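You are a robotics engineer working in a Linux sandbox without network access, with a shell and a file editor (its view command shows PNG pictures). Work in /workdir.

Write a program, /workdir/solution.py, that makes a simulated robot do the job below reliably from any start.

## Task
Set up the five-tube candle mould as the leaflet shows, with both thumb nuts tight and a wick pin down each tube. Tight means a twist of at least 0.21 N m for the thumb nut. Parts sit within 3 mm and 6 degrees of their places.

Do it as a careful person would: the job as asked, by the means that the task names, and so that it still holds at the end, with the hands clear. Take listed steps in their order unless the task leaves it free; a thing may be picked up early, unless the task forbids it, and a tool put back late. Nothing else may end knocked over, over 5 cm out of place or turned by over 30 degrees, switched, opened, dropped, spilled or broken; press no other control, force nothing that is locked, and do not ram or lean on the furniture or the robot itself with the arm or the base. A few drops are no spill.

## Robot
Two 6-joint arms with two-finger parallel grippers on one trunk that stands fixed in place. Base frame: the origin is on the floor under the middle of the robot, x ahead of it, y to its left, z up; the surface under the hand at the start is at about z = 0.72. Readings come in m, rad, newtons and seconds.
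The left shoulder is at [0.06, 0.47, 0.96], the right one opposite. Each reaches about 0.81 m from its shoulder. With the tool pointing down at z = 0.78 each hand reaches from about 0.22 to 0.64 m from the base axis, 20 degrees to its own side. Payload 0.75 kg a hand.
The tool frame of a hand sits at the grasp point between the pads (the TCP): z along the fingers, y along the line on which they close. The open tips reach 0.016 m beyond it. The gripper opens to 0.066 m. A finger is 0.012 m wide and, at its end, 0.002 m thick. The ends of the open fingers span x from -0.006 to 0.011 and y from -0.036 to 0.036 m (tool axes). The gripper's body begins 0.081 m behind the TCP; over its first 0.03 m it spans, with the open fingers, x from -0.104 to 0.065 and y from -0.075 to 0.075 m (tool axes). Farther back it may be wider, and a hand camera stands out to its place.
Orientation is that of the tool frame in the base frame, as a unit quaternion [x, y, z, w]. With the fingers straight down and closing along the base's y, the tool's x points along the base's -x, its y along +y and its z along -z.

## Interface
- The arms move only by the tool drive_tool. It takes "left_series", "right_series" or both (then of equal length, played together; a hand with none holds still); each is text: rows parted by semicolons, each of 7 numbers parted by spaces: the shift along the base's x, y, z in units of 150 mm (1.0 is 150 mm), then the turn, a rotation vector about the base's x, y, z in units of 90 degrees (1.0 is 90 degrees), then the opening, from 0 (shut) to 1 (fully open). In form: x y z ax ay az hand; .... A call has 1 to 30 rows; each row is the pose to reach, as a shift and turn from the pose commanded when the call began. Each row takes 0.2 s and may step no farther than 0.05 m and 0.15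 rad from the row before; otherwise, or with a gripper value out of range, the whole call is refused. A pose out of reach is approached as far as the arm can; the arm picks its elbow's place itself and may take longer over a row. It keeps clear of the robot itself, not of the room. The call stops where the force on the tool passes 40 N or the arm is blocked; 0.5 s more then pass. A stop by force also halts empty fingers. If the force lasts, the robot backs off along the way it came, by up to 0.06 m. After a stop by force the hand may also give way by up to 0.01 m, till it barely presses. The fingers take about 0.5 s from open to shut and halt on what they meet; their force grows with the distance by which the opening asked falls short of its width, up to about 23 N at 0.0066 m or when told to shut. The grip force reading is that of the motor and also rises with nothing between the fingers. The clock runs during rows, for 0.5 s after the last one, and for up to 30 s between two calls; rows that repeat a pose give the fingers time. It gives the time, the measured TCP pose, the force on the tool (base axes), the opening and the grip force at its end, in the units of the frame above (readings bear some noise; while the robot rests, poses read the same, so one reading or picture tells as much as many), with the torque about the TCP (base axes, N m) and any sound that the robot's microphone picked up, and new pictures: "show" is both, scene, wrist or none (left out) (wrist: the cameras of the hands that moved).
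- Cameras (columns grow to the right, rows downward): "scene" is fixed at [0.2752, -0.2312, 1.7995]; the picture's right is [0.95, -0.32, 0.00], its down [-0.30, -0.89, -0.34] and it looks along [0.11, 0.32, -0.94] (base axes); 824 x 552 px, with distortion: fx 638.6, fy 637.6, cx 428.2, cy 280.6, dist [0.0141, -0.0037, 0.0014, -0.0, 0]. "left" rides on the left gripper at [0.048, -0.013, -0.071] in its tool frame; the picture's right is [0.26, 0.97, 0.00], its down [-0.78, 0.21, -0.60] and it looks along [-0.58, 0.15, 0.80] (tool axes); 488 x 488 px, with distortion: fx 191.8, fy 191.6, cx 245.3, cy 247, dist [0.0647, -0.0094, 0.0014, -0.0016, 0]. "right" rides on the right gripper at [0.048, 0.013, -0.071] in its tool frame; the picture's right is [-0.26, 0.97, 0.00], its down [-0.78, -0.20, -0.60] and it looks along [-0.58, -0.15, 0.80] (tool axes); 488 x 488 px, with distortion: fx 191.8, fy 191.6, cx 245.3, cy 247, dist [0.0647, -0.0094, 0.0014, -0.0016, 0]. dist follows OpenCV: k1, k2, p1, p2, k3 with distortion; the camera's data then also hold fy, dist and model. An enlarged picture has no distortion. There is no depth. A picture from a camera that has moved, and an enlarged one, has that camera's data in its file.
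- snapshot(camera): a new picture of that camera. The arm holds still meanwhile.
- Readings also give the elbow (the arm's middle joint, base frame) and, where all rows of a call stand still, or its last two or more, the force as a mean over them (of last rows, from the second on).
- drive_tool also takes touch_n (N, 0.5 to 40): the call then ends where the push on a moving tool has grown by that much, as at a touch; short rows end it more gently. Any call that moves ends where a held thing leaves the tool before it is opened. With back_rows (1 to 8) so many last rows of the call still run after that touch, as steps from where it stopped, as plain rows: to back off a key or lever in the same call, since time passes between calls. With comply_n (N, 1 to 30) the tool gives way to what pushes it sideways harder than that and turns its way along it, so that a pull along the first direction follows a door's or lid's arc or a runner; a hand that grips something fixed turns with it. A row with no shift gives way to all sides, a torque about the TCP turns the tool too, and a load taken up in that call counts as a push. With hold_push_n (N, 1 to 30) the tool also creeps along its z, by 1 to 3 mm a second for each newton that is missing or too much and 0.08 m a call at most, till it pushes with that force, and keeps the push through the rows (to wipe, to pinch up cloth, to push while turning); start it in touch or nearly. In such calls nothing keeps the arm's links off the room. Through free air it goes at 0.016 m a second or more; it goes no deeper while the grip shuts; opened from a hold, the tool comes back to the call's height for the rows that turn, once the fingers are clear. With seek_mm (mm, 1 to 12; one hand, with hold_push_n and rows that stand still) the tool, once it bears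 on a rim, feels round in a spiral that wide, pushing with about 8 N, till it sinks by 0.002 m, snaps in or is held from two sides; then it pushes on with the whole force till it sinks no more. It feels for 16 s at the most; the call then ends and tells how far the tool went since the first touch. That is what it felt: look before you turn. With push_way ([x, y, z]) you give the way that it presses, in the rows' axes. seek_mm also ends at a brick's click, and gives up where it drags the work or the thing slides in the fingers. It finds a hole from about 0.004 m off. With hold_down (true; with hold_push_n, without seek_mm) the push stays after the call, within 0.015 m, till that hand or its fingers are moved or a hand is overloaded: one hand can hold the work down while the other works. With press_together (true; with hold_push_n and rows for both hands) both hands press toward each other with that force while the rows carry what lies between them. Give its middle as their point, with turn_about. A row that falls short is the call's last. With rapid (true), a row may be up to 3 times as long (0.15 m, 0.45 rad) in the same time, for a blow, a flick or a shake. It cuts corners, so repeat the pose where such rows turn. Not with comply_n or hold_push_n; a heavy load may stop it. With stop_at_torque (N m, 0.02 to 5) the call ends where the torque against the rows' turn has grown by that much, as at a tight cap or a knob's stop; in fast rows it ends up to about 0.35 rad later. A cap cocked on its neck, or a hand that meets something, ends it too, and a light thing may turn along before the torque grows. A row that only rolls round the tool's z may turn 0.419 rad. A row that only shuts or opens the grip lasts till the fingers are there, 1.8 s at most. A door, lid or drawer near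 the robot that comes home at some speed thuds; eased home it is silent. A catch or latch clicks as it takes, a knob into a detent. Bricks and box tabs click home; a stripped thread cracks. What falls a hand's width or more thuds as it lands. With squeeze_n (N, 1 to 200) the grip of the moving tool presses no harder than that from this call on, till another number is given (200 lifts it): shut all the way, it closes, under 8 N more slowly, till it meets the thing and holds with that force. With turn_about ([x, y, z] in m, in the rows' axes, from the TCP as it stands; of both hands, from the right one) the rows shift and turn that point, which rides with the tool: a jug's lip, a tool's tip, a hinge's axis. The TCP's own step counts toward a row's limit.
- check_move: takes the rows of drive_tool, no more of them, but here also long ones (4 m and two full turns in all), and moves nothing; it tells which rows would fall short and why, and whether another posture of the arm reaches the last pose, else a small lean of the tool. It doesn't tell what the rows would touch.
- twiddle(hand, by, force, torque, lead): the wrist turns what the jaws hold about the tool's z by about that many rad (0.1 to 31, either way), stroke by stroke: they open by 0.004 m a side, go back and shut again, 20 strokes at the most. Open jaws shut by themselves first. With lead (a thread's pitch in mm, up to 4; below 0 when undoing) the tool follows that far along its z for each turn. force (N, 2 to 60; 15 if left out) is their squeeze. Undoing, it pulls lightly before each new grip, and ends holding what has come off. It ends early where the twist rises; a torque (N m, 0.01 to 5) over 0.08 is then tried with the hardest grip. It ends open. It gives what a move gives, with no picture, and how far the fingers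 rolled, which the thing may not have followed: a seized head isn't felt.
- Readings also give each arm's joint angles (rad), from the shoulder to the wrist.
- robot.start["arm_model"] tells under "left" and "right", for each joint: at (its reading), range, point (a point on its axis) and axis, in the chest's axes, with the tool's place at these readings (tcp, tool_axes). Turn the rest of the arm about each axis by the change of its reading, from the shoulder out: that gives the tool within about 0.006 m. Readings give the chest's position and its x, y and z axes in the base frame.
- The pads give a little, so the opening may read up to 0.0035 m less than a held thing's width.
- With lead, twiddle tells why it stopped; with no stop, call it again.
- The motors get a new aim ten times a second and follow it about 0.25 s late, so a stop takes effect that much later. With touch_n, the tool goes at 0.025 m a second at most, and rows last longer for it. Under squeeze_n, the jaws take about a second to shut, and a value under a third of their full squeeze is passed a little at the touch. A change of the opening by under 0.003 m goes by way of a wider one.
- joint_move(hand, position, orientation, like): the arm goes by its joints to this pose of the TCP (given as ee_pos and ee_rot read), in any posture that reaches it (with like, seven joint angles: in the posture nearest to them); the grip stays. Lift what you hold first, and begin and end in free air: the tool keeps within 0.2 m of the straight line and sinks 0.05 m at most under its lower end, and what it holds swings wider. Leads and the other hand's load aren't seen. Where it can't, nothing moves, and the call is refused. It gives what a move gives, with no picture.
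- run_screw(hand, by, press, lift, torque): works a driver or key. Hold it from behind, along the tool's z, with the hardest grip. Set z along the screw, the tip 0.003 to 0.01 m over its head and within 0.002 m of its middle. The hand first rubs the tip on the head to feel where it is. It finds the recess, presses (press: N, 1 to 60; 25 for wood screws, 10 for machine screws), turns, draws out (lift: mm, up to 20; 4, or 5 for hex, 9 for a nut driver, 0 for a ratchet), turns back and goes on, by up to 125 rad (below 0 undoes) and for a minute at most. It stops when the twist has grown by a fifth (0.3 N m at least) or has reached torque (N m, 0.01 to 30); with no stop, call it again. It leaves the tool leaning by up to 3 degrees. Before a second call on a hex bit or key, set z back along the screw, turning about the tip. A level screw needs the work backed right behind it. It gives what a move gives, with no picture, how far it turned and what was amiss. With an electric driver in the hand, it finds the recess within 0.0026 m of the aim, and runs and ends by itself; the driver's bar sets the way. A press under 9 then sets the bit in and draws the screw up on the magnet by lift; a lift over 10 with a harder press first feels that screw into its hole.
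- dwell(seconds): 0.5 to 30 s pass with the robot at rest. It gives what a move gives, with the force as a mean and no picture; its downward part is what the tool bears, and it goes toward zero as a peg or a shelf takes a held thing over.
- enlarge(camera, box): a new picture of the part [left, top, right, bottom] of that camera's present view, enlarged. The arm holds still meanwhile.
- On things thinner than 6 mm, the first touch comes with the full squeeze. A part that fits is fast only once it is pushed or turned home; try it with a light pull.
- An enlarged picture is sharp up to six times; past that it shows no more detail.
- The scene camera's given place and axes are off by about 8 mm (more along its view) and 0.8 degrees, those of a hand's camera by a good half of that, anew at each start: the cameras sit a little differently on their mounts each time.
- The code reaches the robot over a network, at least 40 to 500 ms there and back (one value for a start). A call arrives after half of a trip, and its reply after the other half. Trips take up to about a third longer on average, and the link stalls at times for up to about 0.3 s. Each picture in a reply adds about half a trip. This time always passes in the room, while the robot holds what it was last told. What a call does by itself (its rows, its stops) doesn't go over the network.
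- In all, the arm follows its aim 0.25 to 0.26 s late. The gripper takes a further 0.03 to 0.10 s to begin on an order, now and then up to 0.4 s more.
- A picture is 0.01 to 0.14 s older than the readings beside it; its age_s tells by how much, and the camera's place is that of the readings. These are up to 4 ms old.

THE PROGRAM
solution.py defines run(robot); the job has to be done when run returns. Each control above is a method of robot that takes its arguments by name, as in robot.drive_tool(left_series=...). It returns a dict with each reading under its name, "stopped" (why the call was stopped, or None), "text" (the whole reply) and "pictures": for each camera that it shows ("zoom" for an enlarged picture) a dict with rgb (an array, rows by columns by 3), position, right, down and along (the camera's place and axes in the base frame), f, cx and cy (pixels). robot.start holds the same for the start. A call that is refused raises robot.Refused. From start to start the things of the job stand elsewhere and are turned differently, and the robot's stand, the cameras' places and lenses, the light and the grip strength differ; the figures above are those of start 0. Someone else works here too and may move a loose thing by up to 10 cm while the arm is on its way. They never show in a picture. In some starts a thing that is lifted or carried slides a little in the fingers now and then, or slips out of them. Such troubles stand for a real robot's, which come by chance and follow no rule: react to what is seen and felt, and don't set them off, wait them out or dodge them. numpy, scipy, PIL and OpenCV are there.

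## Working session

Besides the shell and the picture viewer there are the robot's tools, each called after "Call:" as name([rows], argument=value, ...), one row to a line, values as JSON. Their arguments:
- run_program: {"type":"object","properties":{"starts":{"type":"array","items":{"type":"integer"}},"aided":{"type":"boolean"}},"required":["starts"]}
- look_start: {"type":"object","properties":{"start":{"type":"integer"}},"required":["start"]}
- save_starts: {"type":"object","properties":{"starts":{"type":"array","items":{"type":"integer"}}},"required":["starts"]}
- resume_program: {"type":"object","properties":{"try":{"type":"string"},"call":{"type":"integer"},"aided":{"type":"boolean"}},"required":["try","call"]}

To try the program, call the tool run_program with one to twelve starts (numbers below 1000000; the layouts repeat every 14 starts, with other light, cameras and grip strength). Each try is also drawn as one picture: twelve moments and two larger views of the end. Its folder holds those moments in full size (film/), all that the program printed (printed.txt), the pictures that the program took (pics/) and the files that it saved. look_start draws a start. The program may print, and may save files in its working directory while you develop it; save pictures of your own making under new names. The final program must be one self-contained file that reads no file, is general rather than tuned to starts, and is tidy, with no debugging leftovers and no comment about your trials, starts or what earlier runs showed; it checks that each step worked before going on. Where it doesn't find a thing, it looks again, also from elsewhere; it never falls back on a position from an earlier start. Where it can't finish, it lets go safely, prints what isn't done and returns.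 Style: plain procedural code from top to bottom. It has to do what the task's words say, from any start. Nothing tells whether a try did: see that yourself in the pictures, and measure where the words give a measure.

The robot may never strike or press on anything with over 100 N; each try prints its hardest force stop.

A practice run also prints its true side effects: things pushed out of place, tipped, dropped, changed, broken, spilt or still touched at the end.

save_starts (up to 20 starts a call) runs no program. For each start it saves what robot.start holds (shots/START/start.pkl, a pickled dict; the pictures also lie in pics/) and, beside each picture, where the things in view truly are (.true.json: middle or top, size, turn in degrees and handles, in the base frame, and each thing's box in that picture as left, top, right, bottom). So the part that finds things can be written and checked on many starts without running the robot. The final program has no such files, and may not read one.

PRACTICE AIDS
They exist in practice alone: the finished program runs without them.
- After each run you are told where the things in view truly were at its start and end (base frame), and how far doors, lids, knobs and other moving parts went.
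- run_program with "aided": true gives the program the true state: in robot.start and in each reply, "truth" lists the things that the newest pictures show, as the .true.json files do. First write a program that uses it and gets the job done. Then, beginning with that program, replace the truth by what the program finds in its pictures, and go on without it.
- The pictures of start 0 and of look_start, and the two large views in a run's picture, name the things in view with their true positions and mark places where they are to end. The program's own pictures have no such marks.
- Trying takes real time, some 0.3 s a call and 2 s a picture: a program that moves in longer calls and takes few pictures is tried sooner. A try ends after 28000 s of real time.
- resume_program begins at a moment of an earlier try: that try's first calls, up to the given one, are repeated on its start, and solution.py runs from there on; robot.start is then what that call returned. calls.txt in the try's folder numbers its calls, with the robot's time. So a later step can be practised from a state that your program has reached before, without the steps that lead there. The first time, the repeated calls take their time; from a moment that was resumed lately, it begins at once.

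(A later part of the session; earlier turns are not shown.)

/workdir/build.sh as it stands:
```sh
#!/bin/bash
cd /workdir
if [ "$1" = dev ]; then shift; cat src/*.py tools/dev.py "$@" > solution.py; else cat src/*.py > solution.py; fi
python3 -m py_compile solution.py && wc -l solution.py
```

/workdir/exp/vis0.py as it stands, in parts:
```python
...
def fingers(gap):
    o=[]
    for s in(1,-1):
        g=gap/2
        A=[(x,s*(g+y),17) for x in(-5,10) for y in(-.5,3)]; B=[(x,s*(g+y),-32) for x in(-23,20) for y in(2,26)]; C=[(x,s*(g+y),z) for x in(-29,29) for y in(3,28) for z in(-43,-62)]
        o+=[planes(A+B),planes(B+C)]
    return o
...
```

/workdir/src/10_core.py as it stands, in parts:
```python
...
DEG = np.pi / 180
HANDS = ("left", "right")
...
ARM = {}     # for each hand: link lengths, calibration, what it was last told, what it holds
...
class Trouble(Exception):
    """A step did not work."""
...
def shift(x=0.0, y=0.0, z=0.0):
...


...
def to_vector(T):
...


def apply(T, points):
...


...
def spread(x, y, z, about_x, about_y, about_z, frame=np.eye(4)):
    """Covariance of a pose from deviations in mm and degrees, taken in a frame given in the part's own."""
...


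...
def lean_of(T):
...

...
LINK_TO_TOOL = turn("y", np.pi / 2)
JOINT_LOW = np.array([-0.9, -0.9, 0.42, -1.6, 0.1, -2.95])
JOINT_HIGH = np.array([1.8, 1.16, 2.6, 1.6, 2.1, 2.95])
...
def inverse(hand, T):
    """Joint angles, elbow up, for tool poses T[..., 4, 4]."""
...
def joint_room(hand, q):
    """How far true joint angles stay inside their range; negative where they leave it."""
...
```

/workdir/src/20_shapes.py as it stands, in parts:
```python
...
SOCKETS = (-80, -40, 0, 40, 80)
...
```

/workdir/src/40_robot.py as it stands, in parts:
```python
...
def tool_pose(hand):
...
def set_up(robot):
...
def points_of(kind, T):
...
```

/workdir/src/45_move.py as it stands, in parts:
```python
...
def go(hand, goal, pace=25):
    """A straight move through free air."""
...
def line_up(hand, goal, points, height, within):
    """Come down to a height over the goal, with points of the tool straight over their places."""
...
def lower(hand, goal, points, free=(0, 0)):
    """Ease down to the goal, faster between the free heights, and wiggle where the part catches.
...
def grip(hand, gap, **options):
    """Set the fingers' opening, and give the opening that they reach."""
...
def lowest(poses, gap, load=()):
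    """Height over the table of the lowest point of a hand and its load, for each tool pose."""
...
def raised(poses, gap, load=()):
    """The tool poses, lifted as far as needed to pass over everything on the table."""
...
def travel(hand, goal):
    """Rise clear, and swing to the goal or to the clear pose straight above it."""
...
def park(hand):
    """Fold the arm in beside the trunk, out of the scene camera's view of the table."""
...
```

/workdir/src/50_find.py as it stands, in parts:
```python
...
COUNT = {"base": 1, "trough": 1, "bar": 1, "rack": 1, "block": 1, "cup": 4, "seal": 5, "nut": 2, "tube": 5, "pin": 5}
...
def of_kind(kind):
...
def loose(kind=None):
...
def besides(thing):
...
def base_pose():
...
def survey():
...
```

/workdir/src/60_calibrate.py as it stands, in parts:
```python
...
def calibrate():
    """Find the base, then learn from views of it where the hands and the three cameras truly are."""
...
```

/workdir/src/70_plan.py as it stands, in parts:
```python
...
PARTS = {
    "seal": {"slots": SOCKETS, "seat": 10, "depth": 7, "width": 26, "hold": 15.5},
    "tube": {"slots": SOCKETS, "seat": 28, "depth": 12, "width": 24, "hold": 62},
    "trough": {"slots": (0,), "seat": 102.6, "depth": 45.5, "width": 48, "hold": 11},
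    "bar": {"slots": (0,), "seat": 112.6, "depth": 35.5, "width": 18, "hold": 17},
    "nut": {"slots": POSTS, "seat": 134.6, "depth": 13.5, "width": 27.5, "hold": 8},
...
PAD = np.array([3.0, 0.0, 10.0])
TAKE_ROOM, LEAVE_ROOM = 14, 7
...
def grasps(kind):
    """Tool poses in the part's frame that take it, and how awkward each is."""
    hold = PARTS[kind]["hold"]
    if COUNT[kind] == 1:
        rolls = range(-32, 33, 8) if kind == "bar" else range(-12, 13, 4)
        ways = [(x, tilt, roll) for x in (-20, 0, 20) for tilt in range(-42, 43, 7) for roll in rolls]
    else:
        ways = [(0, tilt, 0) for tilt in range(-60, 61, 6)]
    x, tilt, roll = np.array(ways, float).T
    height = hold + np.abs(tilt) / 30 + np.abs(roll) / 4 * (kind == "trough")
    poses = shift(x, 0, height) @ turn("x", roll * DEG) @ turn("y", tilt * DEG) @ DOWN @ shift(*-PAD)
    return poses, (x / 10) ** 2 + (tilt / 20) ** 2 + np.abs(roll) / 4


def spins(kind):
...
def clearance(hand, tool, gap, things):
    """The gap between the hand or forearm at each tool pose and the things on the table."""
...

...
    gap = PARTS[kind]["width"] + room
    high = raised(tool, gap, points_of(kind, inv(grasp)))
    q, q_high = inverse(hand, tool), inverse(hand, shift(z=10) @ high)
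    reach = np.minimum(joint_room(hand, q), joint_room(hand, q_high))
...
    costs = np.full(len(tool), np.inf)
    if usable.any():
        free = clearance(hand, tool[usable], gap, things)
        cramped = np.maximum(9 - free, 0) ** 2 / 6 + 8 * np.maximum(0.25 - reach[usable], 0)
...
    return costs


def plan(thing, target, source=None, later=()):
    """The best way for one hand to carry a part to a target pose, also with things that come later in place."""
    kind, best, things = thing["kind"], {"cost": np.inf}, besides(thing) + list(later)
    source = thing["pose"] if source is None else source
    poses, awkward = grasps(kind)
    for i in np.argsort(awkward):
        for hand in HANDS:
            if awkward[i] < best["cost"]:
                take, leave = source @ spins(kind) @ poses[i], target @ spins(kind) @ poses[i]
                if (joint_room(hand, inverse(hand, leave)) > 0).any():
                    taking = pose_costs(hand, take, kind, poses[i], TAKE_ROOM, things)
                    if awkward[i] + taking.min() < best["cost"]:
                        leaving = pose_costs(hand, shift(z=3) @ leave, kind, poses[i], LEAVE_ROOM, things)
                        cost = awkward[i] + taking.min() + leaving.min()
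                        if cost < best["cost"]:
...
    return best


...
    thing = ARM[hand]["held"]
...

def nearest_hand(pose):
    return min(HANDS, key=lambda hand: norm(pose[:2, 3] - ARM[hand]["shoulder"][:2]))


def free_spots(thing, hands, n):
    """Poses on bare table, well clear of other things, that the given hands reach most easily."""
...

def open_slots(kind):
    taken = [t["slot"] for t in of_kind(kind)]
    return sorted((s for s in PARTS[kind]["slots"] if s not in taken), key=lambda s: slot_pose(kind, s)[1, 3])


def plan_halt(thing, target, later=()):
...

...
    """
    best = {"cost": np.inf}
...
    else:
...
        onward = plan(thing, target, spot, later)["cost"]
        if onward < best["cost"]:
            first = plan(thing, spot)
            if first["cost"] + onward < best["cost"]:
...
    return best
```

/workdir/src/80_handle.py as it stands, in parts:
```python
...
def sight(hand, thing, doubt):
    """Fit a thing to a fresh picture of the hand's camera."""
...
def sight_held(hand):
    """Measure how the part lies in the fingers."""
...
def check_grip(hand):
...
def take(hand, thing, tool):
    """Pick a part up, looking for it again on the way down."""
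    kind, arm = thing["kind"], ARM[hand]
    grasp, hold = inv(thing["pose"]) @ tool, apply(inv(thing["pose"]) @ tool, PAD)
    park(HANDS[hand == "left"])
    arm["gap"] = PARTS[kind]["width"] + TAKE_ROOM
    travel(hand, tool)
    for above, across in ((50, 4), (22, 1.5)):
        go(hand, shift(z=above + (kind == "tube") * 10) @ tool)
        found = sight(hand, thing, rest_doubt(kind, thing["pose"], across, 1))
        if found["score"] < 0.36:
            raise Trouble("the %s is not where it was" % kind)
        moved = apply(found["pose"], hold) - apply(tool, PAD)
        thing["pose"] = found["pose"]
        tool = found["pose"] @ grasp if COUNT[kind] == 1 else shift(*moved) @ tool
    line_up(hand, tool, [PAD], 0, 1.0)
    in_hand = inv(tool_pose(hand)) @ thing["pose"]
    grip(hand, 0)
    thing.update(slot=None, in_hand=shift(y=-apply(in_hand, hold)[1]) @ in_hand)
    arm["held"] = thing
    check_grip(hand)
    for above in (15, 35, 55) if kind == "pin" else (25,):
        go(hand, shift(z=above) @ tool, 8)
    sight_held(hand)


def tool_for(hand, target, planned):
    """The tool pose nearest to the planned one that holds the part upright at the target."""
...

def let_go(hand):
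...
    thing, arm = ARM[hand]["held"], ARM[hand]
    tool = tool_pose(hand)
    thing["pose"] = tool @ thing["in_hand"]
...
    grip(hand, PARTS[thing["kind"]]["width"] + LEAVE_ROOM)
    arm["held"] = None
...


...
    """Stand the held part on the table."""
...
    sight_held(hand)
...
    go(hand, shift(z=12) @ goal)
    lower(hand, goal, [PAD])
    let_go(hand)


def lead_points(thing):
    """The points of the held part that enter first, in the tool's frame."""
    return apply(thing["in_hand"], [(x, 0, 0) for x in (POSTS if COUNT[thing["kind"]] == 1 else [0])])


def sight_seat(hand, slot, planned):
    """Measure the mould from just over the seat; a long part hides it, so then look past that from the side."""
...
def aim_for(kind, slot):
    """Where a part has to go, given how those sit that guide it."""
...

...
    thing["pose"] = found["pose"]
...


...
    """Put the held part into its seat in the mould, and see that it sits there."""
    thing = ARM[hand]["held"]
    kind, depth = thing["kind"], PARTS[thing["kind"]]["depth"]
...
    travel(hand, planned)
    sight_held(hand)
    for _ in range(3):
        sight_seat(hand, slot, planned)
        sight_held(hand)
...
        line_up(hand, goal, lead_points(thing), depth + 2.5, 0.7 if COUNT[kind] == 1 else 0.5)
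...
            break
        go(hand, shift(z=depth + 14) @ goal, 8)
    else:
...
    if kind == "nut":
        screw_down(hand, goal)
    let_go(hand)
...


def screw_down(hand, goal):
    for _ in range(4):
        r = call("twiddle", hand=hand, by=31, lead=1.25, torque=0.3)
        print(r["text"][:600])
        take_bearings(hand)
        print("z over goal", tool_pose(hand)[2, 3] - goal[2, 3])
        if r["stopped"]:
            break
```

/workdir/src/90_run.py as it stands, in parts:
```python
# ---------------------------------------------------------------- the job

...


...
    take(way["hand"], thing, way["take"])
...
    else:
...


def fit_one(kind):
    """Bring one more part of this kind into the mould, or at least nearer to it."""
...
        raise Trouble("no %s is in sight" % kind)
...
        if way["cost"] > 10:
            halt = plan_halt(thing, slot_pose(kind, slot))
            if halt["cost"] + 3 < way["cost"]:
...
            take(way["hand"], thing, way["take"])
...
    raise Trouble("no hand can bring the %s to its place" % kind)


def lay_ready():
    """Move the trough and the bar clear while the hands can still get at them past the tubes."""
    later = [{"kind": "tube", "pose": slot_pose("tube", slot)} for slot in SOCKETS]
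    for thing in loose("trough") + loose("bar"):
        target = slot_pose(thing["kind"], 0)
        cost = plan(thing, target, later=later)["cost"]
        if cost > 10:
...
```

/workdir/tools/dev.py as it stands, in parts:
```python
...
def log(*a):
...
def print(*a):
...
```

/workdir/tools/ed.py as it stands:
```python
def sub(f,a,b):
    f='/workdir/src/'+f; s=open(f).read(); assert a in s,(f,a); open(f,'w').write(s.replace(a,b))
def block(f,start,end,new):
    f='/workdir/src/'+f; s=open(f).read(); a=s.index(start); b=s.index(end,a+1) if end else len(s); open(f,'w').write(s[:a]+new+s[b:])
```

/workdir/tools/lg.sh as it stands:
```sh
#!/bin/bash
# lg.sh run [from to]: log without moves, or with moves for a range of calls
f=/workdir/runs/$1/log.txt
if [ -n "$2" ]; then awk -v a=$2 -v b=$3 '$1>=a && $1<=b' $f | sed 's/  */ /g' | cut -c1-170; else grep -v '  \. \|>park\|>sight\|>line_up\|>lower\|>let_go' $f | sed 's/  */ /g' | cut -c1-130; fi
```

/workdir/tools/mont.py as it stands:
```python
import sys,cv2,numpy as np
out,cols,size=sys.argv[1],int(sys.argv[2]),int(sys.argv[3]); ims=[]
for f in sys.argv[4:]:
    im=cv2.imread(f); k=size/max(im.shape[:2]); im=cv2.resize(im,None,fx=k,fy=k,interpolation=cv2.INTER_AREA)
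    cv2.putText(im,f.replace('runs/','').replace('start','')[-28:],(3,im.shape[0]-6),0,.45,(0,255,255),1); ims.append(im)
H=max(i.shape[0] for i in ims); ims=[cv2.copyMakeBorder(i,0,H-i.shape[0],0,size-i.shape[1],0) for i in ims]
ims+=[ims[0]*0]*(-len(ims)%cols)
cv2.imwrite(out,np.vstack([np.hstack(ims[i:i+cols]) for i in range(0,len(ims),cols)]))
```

```bash
cd /workdir && python3 - <<'EOF'
exec(open('tools/ed.py').read())
sub('10_core.py','0.42, -1.6, 0.22,','0.42, -1.6, 0.1,')
sub('70_plan.py','range(-48, 49, 6)','range(-60, 61, 6)')
block('70_plan.py','def pose_costs','def nearest_hand','''def pose_costs(hand, tool, kind, grasp, room, things, spare=1.0):
    """How bad each tool pose is for reach and clearance; infinite where it leaves less than spare mm."""
    gap = PARTS[kind]["width"] + room
    high = raised(tool, gap, points_of(kind, inv(grasp)))
    q, q_high = inverse(hand, tool), inverse(hand, shift(z=10) @ high)
    reach = np.minimum(joint_room(hand, q), joint_room(hand, q_high))
    usable = (reach > 0.03 * spare) & (np.abs(q - q_high).max(1) < 1.5) & (lowest(tool, gap) > spare)
    costs = np.full(len(tool), np.inf)
    if usable.any():
        free = clearance(hand, tool[usable], gap, things)
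        cramped = np.maximum(9 - free, 0) ** 2 / 6 + 8 * np.maximum(0.25 - reach[usable], 0)
        costs[usable] = np.where(free > spare, cramped + 0.1 * np.abs(q[usable][:, [3, 5]]).sum(1), np.inf)
    return costs


def plan(thing, target, source=None, later=()):
    """The best way for one hand to carry a part to a target pose, also with things that come later in place."""
    kind, best, things = thing["kind"], {"cost": np.inf}, besides(thing) + list(later)
    source = thing["pose"] if source is None else source
    poses, awkward = grasps(kind)
    for i in np.argsort(awkward):
        for hand in HANDS:
            if awkward[i] < best["cost"]:
                take, leave = source @ spins(kind) @ poses[i], target @ spins(kind) @ poses[i]
                if (joint_room(hand, inverse(hand, leave)) > 0).any():
                    taking = pose_costs(hand, take, kind, poses[i], TAKE_ROOM, things)
                    if awkward[i] + taking.min() < best["cost"]:
                        leaving = pose_costs(hand, shift(z=3) @ leave, kind, poses[i], LEAVE_ROOM, things)
                        cost = awkward[i] + taking.min() + leaving.min()
                        if cost < best["cost"]:
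                            best = {"cost": cost, "hand": hand, "take": take[taking.argmin()]}
    return best


def leave_pose(hand, target):
    """The best tool pose that sets the held part at the target, as it now lies in the fingers."""
    thing = ARM[hand]["held"]
    grasp = inv(thing["in_hand"])
    tools = target @ spins(thing["kind"]) @ grasp
    costs = pose_costs(hand, shift(z=3) @ tools, thing["kind"], grasp, LEAVE_ROOM, besides(thing), -1.5)
    if costs.min() == np.inf:
        raise Trouble("the %s hand can't set the %s down there" % (hand, thing["kind"]))
    return tools[costs.argmin()]


''')
block('70_plan.py','def plan_halt',None,'''def open_slots(kind):
    taken = [t["slot"] for t in of_kind(kind)]
    return sorted((s for s in PARTS[kind]["slots"] if s not in taken), key=lambda s: slot_pose(kind, s)[1, 3])


def plan_halt(thing, target, later=()):
    """The best way to set a part down so that it can be taken from there to the target.

    A pin can't stand on the table, so it halts in another hole of the bar.
    """
    best = {"cost": np.inf}
    if thing["kind"] == "pin":
        halts = [(slot_pose("pin", slot), slot) for slot in open_slots("pin")]
    else:
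        halts = [(spot, None) for spot in free_spots(thing, {nearest_hand(thing["pose"]), nearest_hand(target)}, 8)]
    for spot, slot in halts:
        onward = plan(thing, target, spot, later)["cost"]
        if onward < best["cost"]:
            first = plan(thing, spot)
            if first["cost"] + onward < best["cost"]:
                best = dict(first, cost=first["cost"] + onward, spot=spot, slot=slot)
    return best


''')
block('80_handle.py','def let_go','def lead_points','''def let_go(hand):
    """Take the push off, open the fingers a little and draw them up."""
    thing, arm = ARM[hand]["held"], ARM[hand]
    tool = tool_pose(hand)
    thing["pose"] = tool @ thing["in_hand"]
    go(hand, shift(z=2) @ tool)
    grip(hand, PARTS[thing["kind"]]["width"] + LEAVE_ROOM)
    arm["held"] = None
    go(hand, shift(z=35) @ tool, 8)


def set_down(hand, spot):
    """Stand the held part on the table."""
    travel(hand, leave_pose(hand, spot))
    sight_held(hand)
    goal = tool_for(hand, spot, tool_pose(hand))
    go(hand, shift(z=12) @ goal)
    lower(hand, goal, [PAD])
    let_go(hand)


''')
sub('80_handle.py','''        go(hand, shift(z=above) @ tool, 8)
    check_grip(hand)
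''','''        go(hand, shift(z=above) @ tool, 8)
    sight_held(hand)
''')
block('80_handle.py','def set_in','def screw_down','''def check_seat(hand, thing, slot):
    """Look at a part that was let go; it counts as set in only where it sits true."""
    kind = thing["kind"]
    found = sight(hand, thing, spread(1, 1, 1.5, 0.7, 0.7, 8 if kind == "nut" else 0.5))
    if found["score"] < 0.5:
        found = max(found, sight(hand, thing, spread(2, 2, 3, 7, 7, 7)), key=lambda f: f["score"])
    thing["pose"] = found["pose"]
    off = inv(slot_pose(kind, slot)) @ found["pose"]
    hold = apply(off, [0, 0, PARTS[kind]["hold"]]) - [0, 0, PARTS[kind]["hold"]]
    if found["score"] < 0.36 or norm(hold[:2]) > 3 or abs(hold[2]) > 2.5 or lean_of(off) > 4 * DEG:
        raise Trouble("the %s does not sit in its place" % kind)
    thing.update(slot=slot, seat=shift(z=-hold[2]) @ inv(base_pose()) @ found["pose"])


def set_in(hand, slot):
    """Put the held part into its seat in the mould, and see that it sits there."""
    thing = ARM[hand]["held"]
    kind, depth = thing["kind"], PARTS[thing["kind"]]["depth"]
    for _ in range(4):
        planned = leave_pose(hand, slot_pose(kind, slot))
        if norm(to_vector(inv(planned) @ tool_pose(hand)) / [99, 99, 999, 0.4, 0.4, 0.4]) > 1 or not over_mould(hand, planned):
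            travel(hand, planned)
            sight_held(hand)
        sight_seat(hand, slot, planned)
        sight_held(hand)
        goal = tool_for(hand, aim_for(kind, slot), planned)
        line_up(hand, goal, lead_points(thing), depth + 2.5, 0.7 if COUNT[kind] == 1 else 0.5)
        if lower(hand, shift(z=8 * (kind == "nut")) @ goal, lead_points(thing), (10, depth - 4)) < 2.2 or kind == "nut":
            break
        go(hand, shift(z=depth + 14) @ goal, 8)
    else:
        raise Trouble("the %s does not go in" % kind)
    if kind == "nut":
        screw_down(hand, goal)
    let_go(hand)
    check_seat(hand, thing, slot)


'''.replace('''    for _ in range(4):
        planned = leave_pose(hand, slot_pose(kind, slot))
        if norm(to_vector(inv(planned) @ tool_pose(hand)) / [99, 99, 999, 0.4, 0.4, 0.4]) > 1 or not over_mould(hand, planned):
            travel(hand, planned)
            sight_held(hand)
''','''    planned = leave_pose(hand, slot_pose(kind, slot))
    travel(hand, planned)
    sight_held(hand)
    for _ in range(3):
'''))
sub('80_handle.py','''    arm["gap"] = PARTS[kind]["width"] + TAKE_ROOM
''','''    park(HANDS[hand == "left"])
    arm["gap"] = PARTS[kind]["width"] + TAKE_ROOM
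''')
open('src/90_run.py','w').write('''# ---------------------------------------------------------------- the job

def on_mould(thing):
    return (np.abs(points_of(thing["kind"], inv(base_pose()) @ thing["pose"])[:, :2]) < [140, 35]).all(1).any()


def move_to_halt(thing, way):
    take(way["hand"], thing, way["take"])
    if way["slot"] is None:
        set_down(way["hand"], way["spot"])
    else:
        set_in(way["hand"], way["slot"])
        thing["slot"] = None


def fit_one(kind):
    """Bring one more part of this kind into the mould, or at least nearer to it."""
    things = sorted(loose(kind), key=lambda t: -t["pose"][1, 3])
    things = [t for t in things if on_mould(t)] or things
    if not things:
        raise Trouble("no %s is in sight" % kind)
    slots = open_slots(kind)[::-1]
    pairs = [(t, slots[0]) for t in things] if kind == "pin" else zip(things, slots)
    for way, thing, slot in sorted(((plan(t, slot_pose(kind, s)), t, s) for t, s in pairs), key=lambda p: p[0]["cost"]):
        if way["cost"] > 10:
            halt = plan_halt(thing, slot_pose(kind, slot))
            if halt["cost"] + 3 < way["cost"]:
                return move_to_halt(thing, halt)
        if way["cost"] < np.inf:
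            take(way["hand"], thing, way["take"])
            return set_in(way["hand"], slot)
    raise Trouble("no hand can bring the %s to its place" % kind)


def lay_ready():
    """Move the trough and the bar clear while the hands can still get at them past the tubes."""
    later = [{"kind": "tube", "pose": slot_pose("tube", slot)} for slot in SOCKETS]
    for thing in loose("trough") + loose("bar"):
        target = slot_pose(thing["kind"], 0)
        cost = plan(thing, target, later=later)["cost"]
        if cost > 10:
            halt = plan_halt(thing, target, later)
            if halt["cost"] < cost:
                move_to_halt(thing, halt)
        later.append({"kind": thing["kind"], "pose": target})


def run(robot):
    set_up(robot)
    calibrate()
    survey()
    troubles = 0
    for kind in PARTS:
        while open_slots(kind):
            try:
                if kind == "tube" and len(open_slots(kind)) == 5:
                    lay_ready()
                fit_one(kind)
            except Trouble as trouble:
                print("Trouble:", trouble)
                troubles += 1
                if troubles > 4 or any(ARM[hand]["held"] for hand in HANDS) or "sit" in str(trouble):
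                    return
                survey()
    for hand in HANDS:
        park(hand)
''')
EOF
./build.sh dev
```

```text
1496 solution.py
```

Call:
run_program(starts=[9,7,4,24], aided=true)

```text
start 9: the program ran to its end; ended at 818 s after 515 calls; force stops 0; side effects: tm bar is still touched; picture: runs/013_start9/film.png
truly, at the start (base frame, m): mould base middle [0.356, -0.069, 0.794], turned -89.0 degrees; tip seal middle [0.665, 0.209, 0.735], turned 40.0 degrees; mould tube middle [0.407, 0.305, 0.76], turned -23.0 degrees; wick pin middle [0.415, -0.309, 0.785], turned -96.0 degrees; tip seal middle [0.465, 0.282, 0.735], turned 176.0 degrees; mould tube middle [0.464, 0.079, 0.76], turned 88.0 degrees; wick pin middle [0.41, -0.359, 0.785], turned -96.0 degrees; tip seal middle [0.338, 0.143, 0.735], turned 177.0 degrees; mould tube middle [0.455, -0.038, 0.76], turned 133.0 degrees; wick pin middle [0.404, -0.409, 0.785], turned -96.0 degrees; tip seal middle [0.399, 0.164, 0.735], turned 95.0 degrees; mould tube middle [0.565, 0.302, 0.76], turned -135.0 degrees; wick pin middle [0.462, -0.339, 0.785], turned -96.0 degrees; tip seal middle [0.47, 0.164, 0.735], turned -133.0 degrees; mould tube middle [0.529, 0.251, 0.76], turned 62.0 degrees; wick pin middle [0.457, -0.389, 0.785], turned -96.0 degrees
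truly, at the end (base frame, m): mould base middle [0.498, -0.06, 0.802], turned -51.0 degrees; tip seal middle [0.458, -0.04, 0.757], turned 100.0 degrees; mould tube middle [0.447, 0.002, 0.796], turned -63.0 degrees; wick pin middle [0.415, -0.309, 0.785], turned -96.0 degrees; tip seal middle [0.434, -0.009, 0.757], turned 0.0 degrees; mould tube middle [0.521, -0.092, 0.796], turned 79.0 degrees; wick pin middle [0.41, -0.359, 0.785], turned -96.0 degrees; tip seal middle [0.533, -0.134, 0.757], turned -19.0 degrees; mould tube middle [0.546, -0.123, 0.796], turned -152.0 degrees; wick pin middle [0.404, -0.409, 0.785], turned -96.0 degrees; tip seal middle [0.508, -0.103, 0.757], turned 74.0 degrees; mould tube middle [0.472, -0.03, 0.796], turned -146.0 degrees; wick pin middle [0.462, -0.339, 0.785], turned -96.0 degrees; tip seal middle [0.483, -0.071, 0.757], turned -128.0 degrees; mould tube middle [0.496, -0.061, 0.796], turned 53.0 degrees; wick pin middle [0.457, -0.389, 0.785], turned -96.0 degrees
Trouble: the mould is not where it was
real 791 cpu 48 sim 818

start 7: the program ran to its end; ended at 943 s after 539 calls; force stops 0; side effects: tm nut0 is still touched; picture: runs/013_start7/film.png
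truly, at the start (base frame, m): mould base middle [0.333, -0.079, 0.794], turned -60.0 degrees; tip seal middle [0.307, 0.254, 0.735], turned 48.0 degrees; mould tube middle [0.606, 0.334, 0.76], turned -163.0 degrees; wick pin middle [0.499, -0.218, 0.785], turned -97.0 degrees; tip seal middle [0.265, 0.337, 0.735], turned -6.0 degrees; mould tube middle [0.423, 0.114, 0.76], turned -15.0 degrees; wick pin middle [0.493, -0.268, 0.785], turned -97.0 degrees; tip seal middle [0.341, 0.109, 0.735], turned 95.0 degrees; mould tube middle [0.554, 0.386, 0.76], turned 88.0 degrees; wick pin middle [0.487, -0.318, 0.785], turned -97.0 degrees; tip seal middle [0.467, 0.294, 0.735], turned -28.0 degrees; mould tube middle [0.454, 0.188, 0.76], turned -174.0 degrees; wick pin middle [0.546, -0.25, 0.785], turned -97.0 degrees; tip seal middle [0.238, 0.142, 0.735], turned 179.0 degrees; mould tube middle [0.391, 0.23, 0.76], turned -125.0 degrees; wick pin middle [0.539, -0.299, 0.785], turned -97.0 degrees
truly, at the end (base frame, m): mould base middle [0.333, -0.079, 0.794], turned -60.0 degrees; tip seal middle [0.334, -0.079, 0.745], turned -171.0 degrees; mould tube middle [0.314, -0.045, 0.788], turned 145.0 degrees; wick pin middle [0.499, -0.218, 0.785], turned -97.0 degrees; tip seal middle [0.294, -0.01, 0.745], turned 34.0 degrees; mould tube middle [0.374, -0.148, 0.788], turned 44.0 degrees; tip seal middle [0.374, -0.148, 0.745], turned 9.0 degrees; mould tube middle [0.294, -0.01, 0.788], turned 38.0 degrees; wick pin middle [0.487, -0.318, 0.785], turned -97.0 degrees; tip seal middle [0.314, -0.045, 0.745], turned -38.0 degrees; mould tube middle [0.354, -0.114, 0.788], turned -174.0 degrees; wick pin middle [0.546, -0.25, 0.785], turned -97.0 degrees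; tip seal middle [0.354, -0.114, 0.745], turned -93.0 degrees; mould tube middle [0.334, -0.08, 0.788], turned -144.0 degrees; wick pin middle [0.539, -0.299, 0.785], turned -97.0 degrees; pouring trough middle [0.333, -0.079, 0.834], turned 120.0 degrees
Trouble: the bar is not where it was
t: 938.0
left_ee_pos: [0.065, 0.2097, 1.0047]
left_ee_rot: [0.712, 0.702, 0.023, -0.005]
left_contac
z over goal -12.329626350464423
Trouble: the nut does not sit in its place
real 890 cpu 57 sim 942

start 4: the program ran to its end; ended at 925 s after 522 calls; force stops 1, the hardest at 40 N; side effects: none; picture: runs/013_start4/film.png
truly, at the start (base frame, m): mould base middle [0.342, 0.101, 0.794], turned 120.0 degrees; tip seal middle [0.679, 0.368, 0.735], turned 83.0 degrees; mould tube middle [0.375, 0.284, 0.76], turned -39.0 degrees; wick pin middle [0.468, -0.195, 0.785], turned -75.0 degrees; tip seal middle [0.429, 0.451, 0.735], turned 73.0 degrees; mould tube middle [0.482, 0.241, 0.76], turned -53.0 degrees; wick pin middle [0.481, -0.243, 0.785], turned -75.0 degrees; tip seal middle [0.362, 0.356, 0.735], turned -170.0 degrees; mould tube middle [0.534, 0.426, 0.76], turned -101.0 degrees; wick pin middle [0.495, -0.291, 0.785], turned -75.0 degrees; tip seal middle [0.285, 0.385, 0.735], turned 118.0 degrees; mould tube middle [0.447, 0.321, 0.76], turned 92.0 degrees; wick pin middle [0.523, -0.206, 0.785], turned -75.0 degrees; tip seal middle [0.414, 0.393, 0.735], turned 56.0 degrees; mould tube middle [0.473, 0.39, 0.76], turned -159.0 degrees; wick pin middle [0.536, -0.254, 0.785], turned -75.0 degrees
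truly, at the end (base frame, m): mould base middle [0.343, 0.101, 0.794], turned 120.0 degrees; tip seal middle [0.363, 0.066, 0.745], turned 13.0 degrees; mould tube middle [0.363, 0.066, 0.788], turned -61.0 degrees; wick pin middle [0.468, -0.195, 0.785], turned -75.0 degrees; tip seal middle [0.303, 0.17, 0.745], turned -26.0 degrees; mould tube middle [0.383, 0.032, 0.788], turned -77.0 degrees; wick pin middle [0.481, -0.243, 0.785], turned -75.0 degrees; tip seal middle [0.383, 0.032, 0.745], turned 159.0 degrees; mould tube middle [0.303, 0.171, 0.788], turned -141.0 degrees; wick pin middle [0.495, -0.291, 0.785], turned -75.0 degrees; tip seal middle [0.343, 0.101, 0.745], turned 92.0 degrees; mould tube middle [0.343, 0.101, 0.788], turned 58.0 degrees; wick pin middle [0.523, -0.206, 0.785], turned -75.0 degrees; tip seal middle [0.323, 0.136, 0.745], turned 27.0 degrees; mould tube middle [0.323, 0.136, 0.788], turned 162.0 degrees; wick pin middle [0.536, -0.254, 0.785], turned -75.0 degrees
t: 920.4
left_ee_pos: [0.0533, 0.2016, 1.0009]
left_ee_rot: [0.715, 0.699, -0.023, -0.014]
left_cont
z over goal -2.4019352190420022
Trouble: the nut does not sit in its place
real 889 cpu 62 sim 924

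start 24: the program ran to its end; ended at 367 s after 221 calls; force stops 0; side effects: none; picture: runs/013_start24/film.png
truly, at the start (base frame, m): mould base middle [0.387, 0.06, 0.794], turned -104.0 degrees; tip seal middle [0.248, 0.239, 0.735], turned -176.0 degrees; mould tube middle [0.475, 0.472, 0.76], turned -102.0 degrees; wick pin middle [0.517, -0.122, 0.785], turned -96.0 degrees; tip seal middle [0.395, 0.283, 0.735], turned -102.0 degrees; mould tube middle [0.603, 0.484, 0.76], turned 137.0 degrees; wick pin middle [0.512, -0.172, 0.785], turned -96.0 degrees; tip seal middle [0.455, 0.247, 0.735], turned 67.0 degrees; mould tube middle [0.74, 0.332, 0.76], turned -45.0 degrees; wick pin middle [0.507, -0.222, 0.785], turned -96.0 degrees; tip seal middle [0.401, 0.409, 0.735], turned -165.0 degrees; mould tube middle [0.542, 0.349, 0.764], turned 67.0 degrees; wick pin middle [0.564, -0.152, 0.785], turned -96.0 degrees; tip seal middle [0.739, 0.265, 0.735], turned -89.0 degrees; mould tube middle [0.331, 0.351, 0.76], turned 41.0 degrees; wick pin middle [0.559, -0.202, 0.785], turned -96.0 degrees
truly, at the end (base frame, m): mould base middle [0.387, 0.059, 0.794], turned -104.0 degrees; tip seal middle [0.367, -0.018, 0.745], turned -42.0 degrees; mould tube middle [0.475, 0.472, 0.76], turned -102.0 degrees; wick pin middle [0.517, -0.122, 0.785], turned -96.0 degrees; tip seal middle [0.397, 0.098, 0.745], turned -127.0 degrees; mould tube middle [0.603, 0.484, 0.76], turned 137.0 degrees; wick pin middle [0.512, -0.172, 0.785], turned -96.0 degrees; tip seal middle [0.377, 0.02, 0.745], turned 3.0 degrees; mould tube middle [0.74, 0.332, 0.76], turned -45.0 degrees; wick pin middle [0.507, -0.222, 0.785], turned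 -96.0 degrees; tip seal middle [0.407, 0.137, 0.745], turned 71.0 degrees; mould tube middle [0.542, 0.349, 0.764], turned 67.0 degrees; wick pin middle [0.564, -0.152, 0.785], turned -96.0 degrees; tip seal middle [0.739, 0.265, 0.735], turned -89.0 degrees; mould tube middle [0.331, 0.351, 0.76], turned 41.0 degrees; wick pin middle [0.559, -0.202, 0.785], turned -96.0 degrees
Trouble: no hand can bring the seal to its place
Trouble: no hand can bring the seal to its place
Trouble: no hand can bring the seal to its place
Trouble: no hand can bring the seal to its place
Trouble: no hand can bring the seal to its place
real 340 cpu 53 sim 344
```

```bash
cd /workdir && cat > tools/sm.sh <<'EOF'
#!/bin/bash
for d in /workdir/runs/$1*; do echo -n "== $(basename $d): "; grep "STEP\|<lower\|PRINT\|>set_down" $d/log.txt | awk '{if($3=="STEP")printf "| %s %s:",$1,$4; else if($3=="<lower") printf " %.1f",$4; else if($3=="PRINT") printf " !"; else printf " (down)"}'; echo; done
EOF
chmod +x tools/sm.sh; tools/sm.sh 013; sed -n '/STEP trough/,/CAL/p' runs/013_start9/log.txt | sed -n '/>lower/,$p' | sed 's/  */ /g' | cut -c1-130 | head -48
```

```text
== 013_start24: | 54 seal: -0.6| 85 seal: -1.0| 118 seal: -0.4| 154 seal: -0.8| 190 seal: !| 200 seal: !| 207 seal: !| 214 seal: !| 221 seal: !
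== 013_start4: | 58 seal: -1.5| 92 seal: -0.8| 126 seal: -1.5| 155 seal: -1.0| 185 seal: -0.8| 218 tube: -0.6| 253 tube: -0.8| 289 tube: -0.1| 321 tube: 0.5| 363 tube: -0.7| 392 trough: -0.6| 429 bar: (down) -0.6| 458 bar: -0.3| 492 nut: 0.7 ! ! !
== 013_start7: | 59 seal: -0.3| 90 seal: 0.0| 120 seal: -1.4| 157 seal: 0.2| 192 seal: 1.7 ! (down) -1.1| 269 tube: -0.7| 300 tube: -0.2| 335 tube: 0.2| 373 tube: 0.3| 403 tube: 0.4| 435 trough: 0.6| 471 bar: 0.2| 505 nut: -0.2 ! ! !
== 013_start9: | 60 seal: -0.5| 100 seal: -0.4| 132 seal: 0.3| 166 seal: 0.7| 199 seal: (down) -0.5| 225 seal: -1.6| 263 tube: 0.1| 294 tube: 0.7| 324 tube: -0.7| 358 tube: -0.2| 394 tube: 0.5| 434 trough: 0.5| 475 bar: 5.5 !
 461 724.3 >lower right [352.7 -66.4 839.1]/7 [[-117.37 -0.34 4.41]
 [ 120.94 0.35 32.79]] (10 41.50)
 462 725.8 . dr r [352.2 -66.9 883.6] e [-0.3 -0.2 1.4] [ 0. -0. 0.1] F [2. 3. 0.] Mz 0.02 g 47.5 
 463 727.3 . dr r [352.9 -66.9 881.3] e [ 0.4 -0.3 1.7] [-0.1 0.1 0.1] F [-0. 0. 2.] Mz 0.03 g 47.5 
 464 728.1 . dr r [353. -66.9 877.7] e [ 0. -0.1 -0.6] [-0. 0. -0.1] F [1. 0. 2.] Mz 0.0 g 47.5 
 465 730.0 . dr r [352.9 -66.9 865.6] e [-0.1 0.1 -0.2] [-0. 0. 0.] F [-0. -1. 2.] Mz 0.01 g 47.5 
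 466 731.9 . dr r [352.8 -66.8 854.3] e [-0.1 0.1 0.7] [-0. -0.1 -0. ] F [ 1. -1. 2.] Mz -0.03 g 47.5 
 467 733.4 . dr r [352.9 -66.8 849.6] e [ 0.1 -0. -0.7] [ 0.1 -0. 0.1] F [1. 2. 2.] Mz 0.01 g 47.5 
 468 734.9 . dr r [352.9 -66.9 846. ] e [-0. -0. 0.4] [-0.1 0.1 0. ] F [ 1. -1. 2.] Mz -0.03 g 47.5 
 469 736.4 . dr r [352.9 -67. 841.4] e [ 0. -0.1 -0.6] [ 0.1 -0. 0. ] F [1. 3. 2.] Mz -0.05 g 47.5 
 470 737.9 . dr r [353.1 -66.8 840. ] e [ 0.5 -0.2 2.6] [-0. -0.2 -0.1] F [2. 1. 4.] Mz 0.17 g 47.5 
 471 738.8 . dr r [353.2 -66.7 839.6] e [0.1 0.1 2.9] [ 0.1 -0.1 0. ] F [ 3. 2. 11.] Mz 0.13 g 47.5 
 471 738.8 <lower 0.48
 471 738.8 >let_go right
 472 739.6 . dr r [353.2 -66.8 839.8] e [-0.1 -0.1 -1.8] [-0. 0. -0.] F [-0. -2. -4.] Mz 0.14 g 47.5 
 473 740.9 . dr r [352.5 -65.8 839.9] e [-0.7 0.9 -1.8] [ 0.3 0.2 -0.1] F [ 0. -1. -3.] Mz 0.07 g 54.8 
 474 743.0 . dr r [352.4 -66.6 870.7] e [-0.8 0.1 -4. ] [-0.2 0.1 -0.2] F [-0. -1. -4.] Mz -0.1 g 54.8 
 474 743.0 >check_seat right trough@[354. -70. 821.] 0
 475 743.0 fit f102 score 0.62 n 299 d [ 0.9 0. 0.3 -0.1 -0.3 0. ]
 475 743.0 STEP bar
 475 743.0 >take right bar@[ 646. -390. 718.] [ 645.4 -393.4 744.8]/8
 475 743.0 >park left
 476 745.1 . dr r [351.9 -68. 909.5] e [-0.5 -1.4 -1.1] [-0.2 -0. -0.2] F [-1. -0. -5.] Mz -0.1 g 31.7 
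 477 751.8 . dr r [ 639.7 -370.5 913.5] e [-5.7 22.8 1. ] [-1.5 1. 9.7] F [-18. -4. -3.] Mz 0.1 g 31.7 
 478 753.1 . dr r [ 646.6 -393.7 913.4] e [ 1.2 -0.3 0.9] [-0.2 0.3 0.5] F [-10. -1. -1.] Mz 0.13 g 31.7 
 479 755.1 . dr r [ 645.5 -393.2 795.4] e [0.2 0.2 0.6] [ 0.2 0.1 -0. ] F [-5. -1. 2.] Mz 0.07 g 31.7 
 480 755.1 fit f103 score 0.78 n 234 d [ 0.1 0.4 -1. -0. -0.1 0.1]
 481 757.0 . dr r [ 645.9 -393.3 766.7] e [ 1. -0. 0.8] [-0.1 -0.2 0. ] F [-2. -1. 4.] Mz -0.02 g 31.7 
 482 757.0 fit f104 score 0.78 n 216 d [-0.1 0. -0. -0. -0.1 -0. ]
 482 757.0 >line_up right [ 644.9 -393.5 743.8]/8 ([ 3. 0. 10.]) 0 1.00
 483 758.8 . dr r [ 645.2 -393.7 755.7] e [ 0.3 -0.2 1.9] [-0.1 -0.2 -0. ] F [2. 0. 3.] Mz -0.07 g 31.7 
 484 760.5 . dr r [ 644.5 -393.7 742.5] e [-0.7 -0.1 -1.6] [ 0.2 0.5 -0. ] F [-15. -3. 3.] Mz 0.08 g 31.7 
 485 761.7 . dr r [ 645.8 -393.6 742.7] e [ 0.6 0.1 -1.5] [0.2 0.1 0. ] F [-14. -2. 3.] Mz -0.04 g 17.5 
 486 763.6 . dr r [ 641.1 -394.4 762.7] e [-3.8 -0.9 -6.1] [-0.1 0.9 0. ] F [11. 0. -7.] Mz 0.07 g 17.5 
 486 763.6 >sight_held right
 487 763.6 fit f105 score 0.72 n 175 d [-0.2 0. 0.4 -0.2 -0.1 -0. ]
 487 763.6 >set_in right 0
 488 766.5 . dr r [ 644.3 -394.1 925.4] e [3.2 0.3 5.9] [-0.1 -0.8 -0.3] F [-6. -0. -4.] Mz -0.01 g 17.5 
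 489 773.1 . dr r [376.1 -73.8 917.1] e [22.2 -6.4 -1.9] [-0.8 -0.6 -9.6] F [10. 11. -2.] Mz -0.09 g 17.5 
 490 774.4 . dr r [354.1 -65.5 916.8] e [ 0.2 1.9 -2.3] [-0.3 0. -0.1] F [10. 12. -2.] Mz -0.08 g 17.5 
 490 774.4 >sight_held right
 491 774.4 fit f106 score 0.73 n 171 d [ 0.1 0.1 0.2 -0.2 -0.1 0. ]
 491 774.4 >sight_seat right 0 [353.9 -67.4 856.2]/8
 492 777.0 . dr r [455.2 -68. 913.3] e [-2. -2.3 -0.1] [-0.1 -0. 0.2] F [-14. -12. -3.] Mz -0.14 g 17.5 
 492 777.0 >sight_mould right [352.9 -70.4 866.4]/0
 493 777.0 fit f107 score 0.53 n 720 d [-0. -0.9 0.3 -0.1 0.2 0.1]
 494 779.9 . dr r [355.5 -66.2 913.4] e [ 1.8 1.2 -0. ] [ 0.1 -0.1 0.3] F [10. 12. -2.] Mz 0.12 g 17.5 
 494 779.9 >sight_held right
```

```bash
cd /workdir && for s in 7 4; do sed -n '/STEP nut/,/CAL/p' runs/013_start$s/log.txt | sed -n '/>lower/,$p' | grep -v "^left\|^right" | sed 's/  */ /g' | cut -c1-330; grep "THING trough\|THING bar\|THING nut\|THING base" runs/013_start$s/log.txt| sed 's/  */ /g'; done
```

```text
 529 881.6 >lower right [ 396.7 -189.3 882.1]/12 [[ 3.44 0.24 18.37]] (10 9.50)
 530 883.1 . dr r [ 396.6 -188.9 887.2] e [-0.1 0.2 -0.1] [-0. 0.1 0.2] F [ 0. -1. 3.] Mz -0.02 g 25.0 
 531 884.6 . dr r [ 396.4 -188.9 882. ] e [-0.2 -0. -1.2] [-0. 0. 0.1] F [1. 1. 4.] Mz 0.01 g 25.0 
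 532 886.1 . dr r [ 396.6 -188.9 882. ] e [0.2 0. 3.9] [ 0.1 -0.2 -0. ] F [ 3. 1. 11.] Mz 0.08 g 25.0 
 533 887.1 . dr r [ 396.6 -188.8 881.9] e [0. 0.1 2.1] [ 0. -0. -0.] F [ 3. -1. 12.] Mz 0.06 g 25.0 
 533 887.1 <lower -0.18
 533 887.1 >screw_down right [ 396.7 -189.3 874.1]/12
 534 938.0 . tw r [ 402.2 -194.1 861.8] e [ 5.6 -5.1 -18.1] [ 11.2 -16.3 83.1] F [0. 1. 2.] Mz -0.08 g 65.9 the force on the tool changed by as much as was asked; the commanded pose is now the measured one
 534 938.0 PRINT t: 938.0
 534 938.0 PRINT z over goal -12.329626350464423
 534 938.0 >let_go right
 535 939.5 . dr r [ 399.6 -188.8 866.6] e [-2.6 5.2 2.9] [ 0.4 -0.3 0.7] F [-3. 2. -6.] Mz -0.19 g 28.7 
 536 940.8 . dr r [ 401.2 -190.9 867.1] e [-0.9 3.2 3.3] [ 0.2 -0.4 0.6] F [-0. 1. -5.] Mz -0.08 g 34.9 
 537 942.3 . dr r [ 400.9 -193.9 883. ] e [ -1.3 0.1 -13.8] [0.4 0. 0.7] F [-2. 3. -6.] Mz 0.03 g 35.0 
 537 942.3 >check_seat right nut@[ 403. -189. 844.] -120
 538 942.3 fit f118 score 0.11 n 71 d [-0.4 0.6 -0. 0. 0. -1.3]
 539 942.3 fit f119 score 0.25 n 91 d [ 0.6 -3.7 4.7 12.5 8.7 1. ]
 539 942.3 PRINT Trouble: the nut does not sit in its place
 539 942.3 CAL left [ 0.04 0.11 -0.12 1.7 -2.69 0.06] [ 2.05 1.96 -1.83 0.09 -0. -0.01]
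 539 942.3 THING base 0 [337.1 -84.7 720.8 0. 0. 119.6] [0. 0. 0. 0. 0. 0.]
 539 942.3 THING trough 0 [337.7 -84.6 823.4 0.5 -0.1 119.3] [ -0.2 -0.5 102.6 0.2 -0.4 -0.3]
 539 942.3 THING nut None [ 401.3 -186.7 849.3 24.1 8.1 -165.5] 
 539 942.3 THING nut None [ 654.2 -293.8 720.2 -0. -0. 3.1] 
 539 942.3 THING bar 0 [337.8 -84.3 833.4 0.3 -0.1 -60.6] [ 0. -0.8 112.6 -0.1 0.4 179.8]
 513 882.9 >lower right [404.3 -5.8 881.5]/15 [[ 0.71 -0.08 18.48]] (10 9.50)
 514 884.5 . dr r [404.8 -6.3 884.6] e [ 0.1 -0.7 -2. ] [-0.1 0.1 -0.1] F [3. 3. 2.] Mz -0.05 g 25.2 
 515 886.2 . dr r [405.4 -5.9 883.7] e [0.6 0.4 3.1] [ 0.2 -0.1 -0. ] F [1. 1. 3.] Mz -0.04 g 25.2 
 516 887.3 . dr r [405.3 -5.9 882.3] e [-0.1 -0.1 1.4] [ 0.1 0. -0. ] F [6. 6. 8.] Mz -0.03 g 25.2 
 516 887.3 <lower 0.74
 516 887.3 >screw_down right [404.3 -5.8 873.5]/15
 517 920.4 . tw r [394.6 -12.7 871.1] e [-10.7 -6.8 -9.7] [-12.1 17.7 -70.1] F [-1. -1. 0.] Mz -0.06 g 26.0 the grip shut on nothing
 517 920.4 PRINT t: 920.4
rig
 517 920.4 PRINT z over goal -2.4019352190420022
 517 920.4 >let_go right
 518 921.5 . dr r [398.4 -12.9 880.9] e [ 3.8 -0.2 7.8] [ 0.8 -0.9 -0.4] F [ 8. 8. -2.] Mz 0.03 g 0.1 
 519 923.0 . dr r [399. -11.4 884.4] e [ 4.3 1.2 11.2] [ 1. -1.2 -0.2] F [ 0. -1. -4.] Mz 0.07 g 35.1 
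 520 924.2 . dr r [399. -11.3 884.9] e [ 4.4 1.4 -21.2] [ 1.1 -1.2 -0.3] F [ 5. 4. -4.] Mz 0.06 g 35.1 
 520 924.2 >check_seat right nut@[392. -8. 853.] -120
 521 924.2 fit f116 score 0.08 n 72 d [-0.8 -0.1 -0. 0. -0.1 0.2]
 522 924.2 fit f117 score 0.33 n 76 d [-0.5 -2.5 1.2 12.1 -2.5 2.7]
 522 924.2 PRINT Trouble: the nut does not sit in its place
 522 924.2 CAL left [ 0.96 0. 0.09 -3.1 0.15 2.99] [-0.21 1.4 -1.09 -0.39 -0.12 -0.43]
 522 924.2 THING base 0 [341.5 102.9 721.3 0. 0. 119.9] [0. 0. 0. 0. 0. 0.]
 522 924.2 THING trough 0 [342.6 102.4 823.9 -0.2 0.1 120. ] [ -1. -0.7 102.6 0. 0.2 0.1]
 522 924.2 THING bar 0 [342.5 102.7 833.9 0. -0.2 -60.1] [ -0.6 -0.8 112.6 0.2 0.2 180. ]
 522 924.2 THING nut None [ 392.4 -5.7 854.5 -30.7 -14.4 -163.2] 
 522 924.2 THING nut None [ 360.7 -127. 721.2 0. -0. 1.8] 
```

```bash
cd /workdir && tools/lg.sh 013_start9 495 515 | grep -v "THING\|CAL"; python3 tools/mont.py v/m.jpg 3 500 runs/013_start9/f1{07,08}.jpg runs/013_start7/f11{4,5,6,7}.jpg
```

```text
 495 779.9 fit f108 score 0.72 n 174 d [-0. -0. -0.1 -0.1 0. 0. ]
 495 779.9 >line_up right [354.4 -67. 856.4]/7 [[-117.03 -2.19 25.25]
 496 781.6 . dr r [353.1 -67.7 904.4] e [-1.3 -0.7 0. ] [-0.2 0. -0.1] F [3. 3. 1.] Mz 0.04 g 17.5 
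 497 783.3 . dr r [354.3 -66.2 896.9] e [0.2 1. 0.8] [ 0.1 0. -0. ] F [2. 1. 3.] Mz -0.07 g 17.6 
 498 784.2 . dr r [353.9 -66.6 895.4] e [-0.4 0.3 0.2] [ 0.2 0. -0.1] F [2. 2. 2.] Mz -0.09 g 17.6 
 498 784.2 >lower right [354.4 -67. 856.4]/7 [[-117.03 -2.19 25.25]
 499 785.7 . dr r [354.7 -66.4 890.7] e [ 0.6 0.5 -0.7] [-0.1 0.1 0.2] F [ 0. -0. 2.] Mz -0.07 g 17.7 
 500 787.1 . dr r [355. -67.9 885.1] e [ 0.6 -1.1 -1.6] [ 0. -0.4 -0.1] F [3. 4. 2.] Mz 0.12 g 17.5 
 501 789.0 . dr r [354.7 -67.9 877.5] e [ 0.3 -0.8 4.4] [-0.3 0.1 -0.2] F [ 0. -1. 3.] Mz 0.0 g 17.5 
 502 792.1 . dr r [354.7 -68.3 872.6] e [ 0. -0.3 -4.9] [-0. 0.2 0.1] F [2. 0. 1.] Mz 0.09 g 17.5 
 503 793.7 . dr r [354.8 -67.8 872.2] e [ 0.4 -0.6 3.6] [-0.2 -0.2 -0.1] F [3. 0. 6.] Mz -0.07 g 17.5 
 504 794.5 . dr r [354.5 -68. 871.2] e [-0.3 -0.2 1.4] [ 0. -0. -0.] F [ 1. -1. 6.] Mz -0.06 g 17.5 
 505 797.6 . dr r [354.6 -68.4 868.9] e [ 0.1 -0.4 -2.3] [ 0. 0.1 -0. ] F [-5. -8. 3.] Mz 0.12 g 17.5 
 506 798.5 . dr r [354.7 -68.4 868.9] e [ 0.1 -0. 3.3] [ 0. -0. -0.] F [-3. -6. 5.] Mz 0.07 g 17.5 
 507 801.6 . dr r [354.5 -68.3 867. ] e [-0.2 0.1 -1.9] [ 0.2 -0. 0.1] F [-0. -2. 5.] Mz 0.12 g 17.5 
 508 804.7 . dr r [354.5 -68.2 866.8] e [ 0. 0.1 -0.3] [-0.1 -0. 0.1] F [-2. -4. 3.] Mz 0.19 g 17.5 
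 509 805.6 . dr r [354.5 -68.1 866.5] e [0. 0.1 1.9] [ 0. -0. -0.] F [-1. -3. 6.] Mz 0.11 g 17.5 
 510 808.7 . dr r [354.7 -67.9 864.8] e [ 0.1 0.2 -1.8] [0.1 0. 0.2] F [ 1. -2. 5.] Mz 0.08 g 17.5 
 511 811.8 . dr r [354.4 -67.4 862.5] e [-0.3 0.5 -2.2] [-0.1 0.2 -0.7] F [-2. -4. 1.] Mz -0.09 g 17.3 
 512 813.2 . dr r [354.4 -67.4 861.9] e [ 0.1 -0. 3.3] [-0. 0. -0.] F [-0. -1. 4.] Mz -0.11 g 17.3 
 512 813.2 <lower 5.53
 513 815.5 . dr r [348.7 -71.1 880.6] e [ -5.7 -4.1 -25.3] [-2. 1.5 0.5] F [ -1. -1. -21.] Mz 0.02 g 17.4 
 513 815.5 >sight_seat right 0 [353.9 -67.4 856.2]/8
 514 817.6 . dr r [454.3 -64.7 908.6] e [-3.1 0.5 -5.2] [-0.5 1.3 -0.5] F [ -5. -3. -10.] Mz -0.02 g 18.2 
 514 817.6 >sight_mould right [353.6 -70. 866.7]/0
 515 817.6 fit f109 score 0.02 n 655 d [ 0.1 -2.6 -0.3 0. -0. -0.1]
 515 817.6 PRINT Trouble: the mould is not where it was
```

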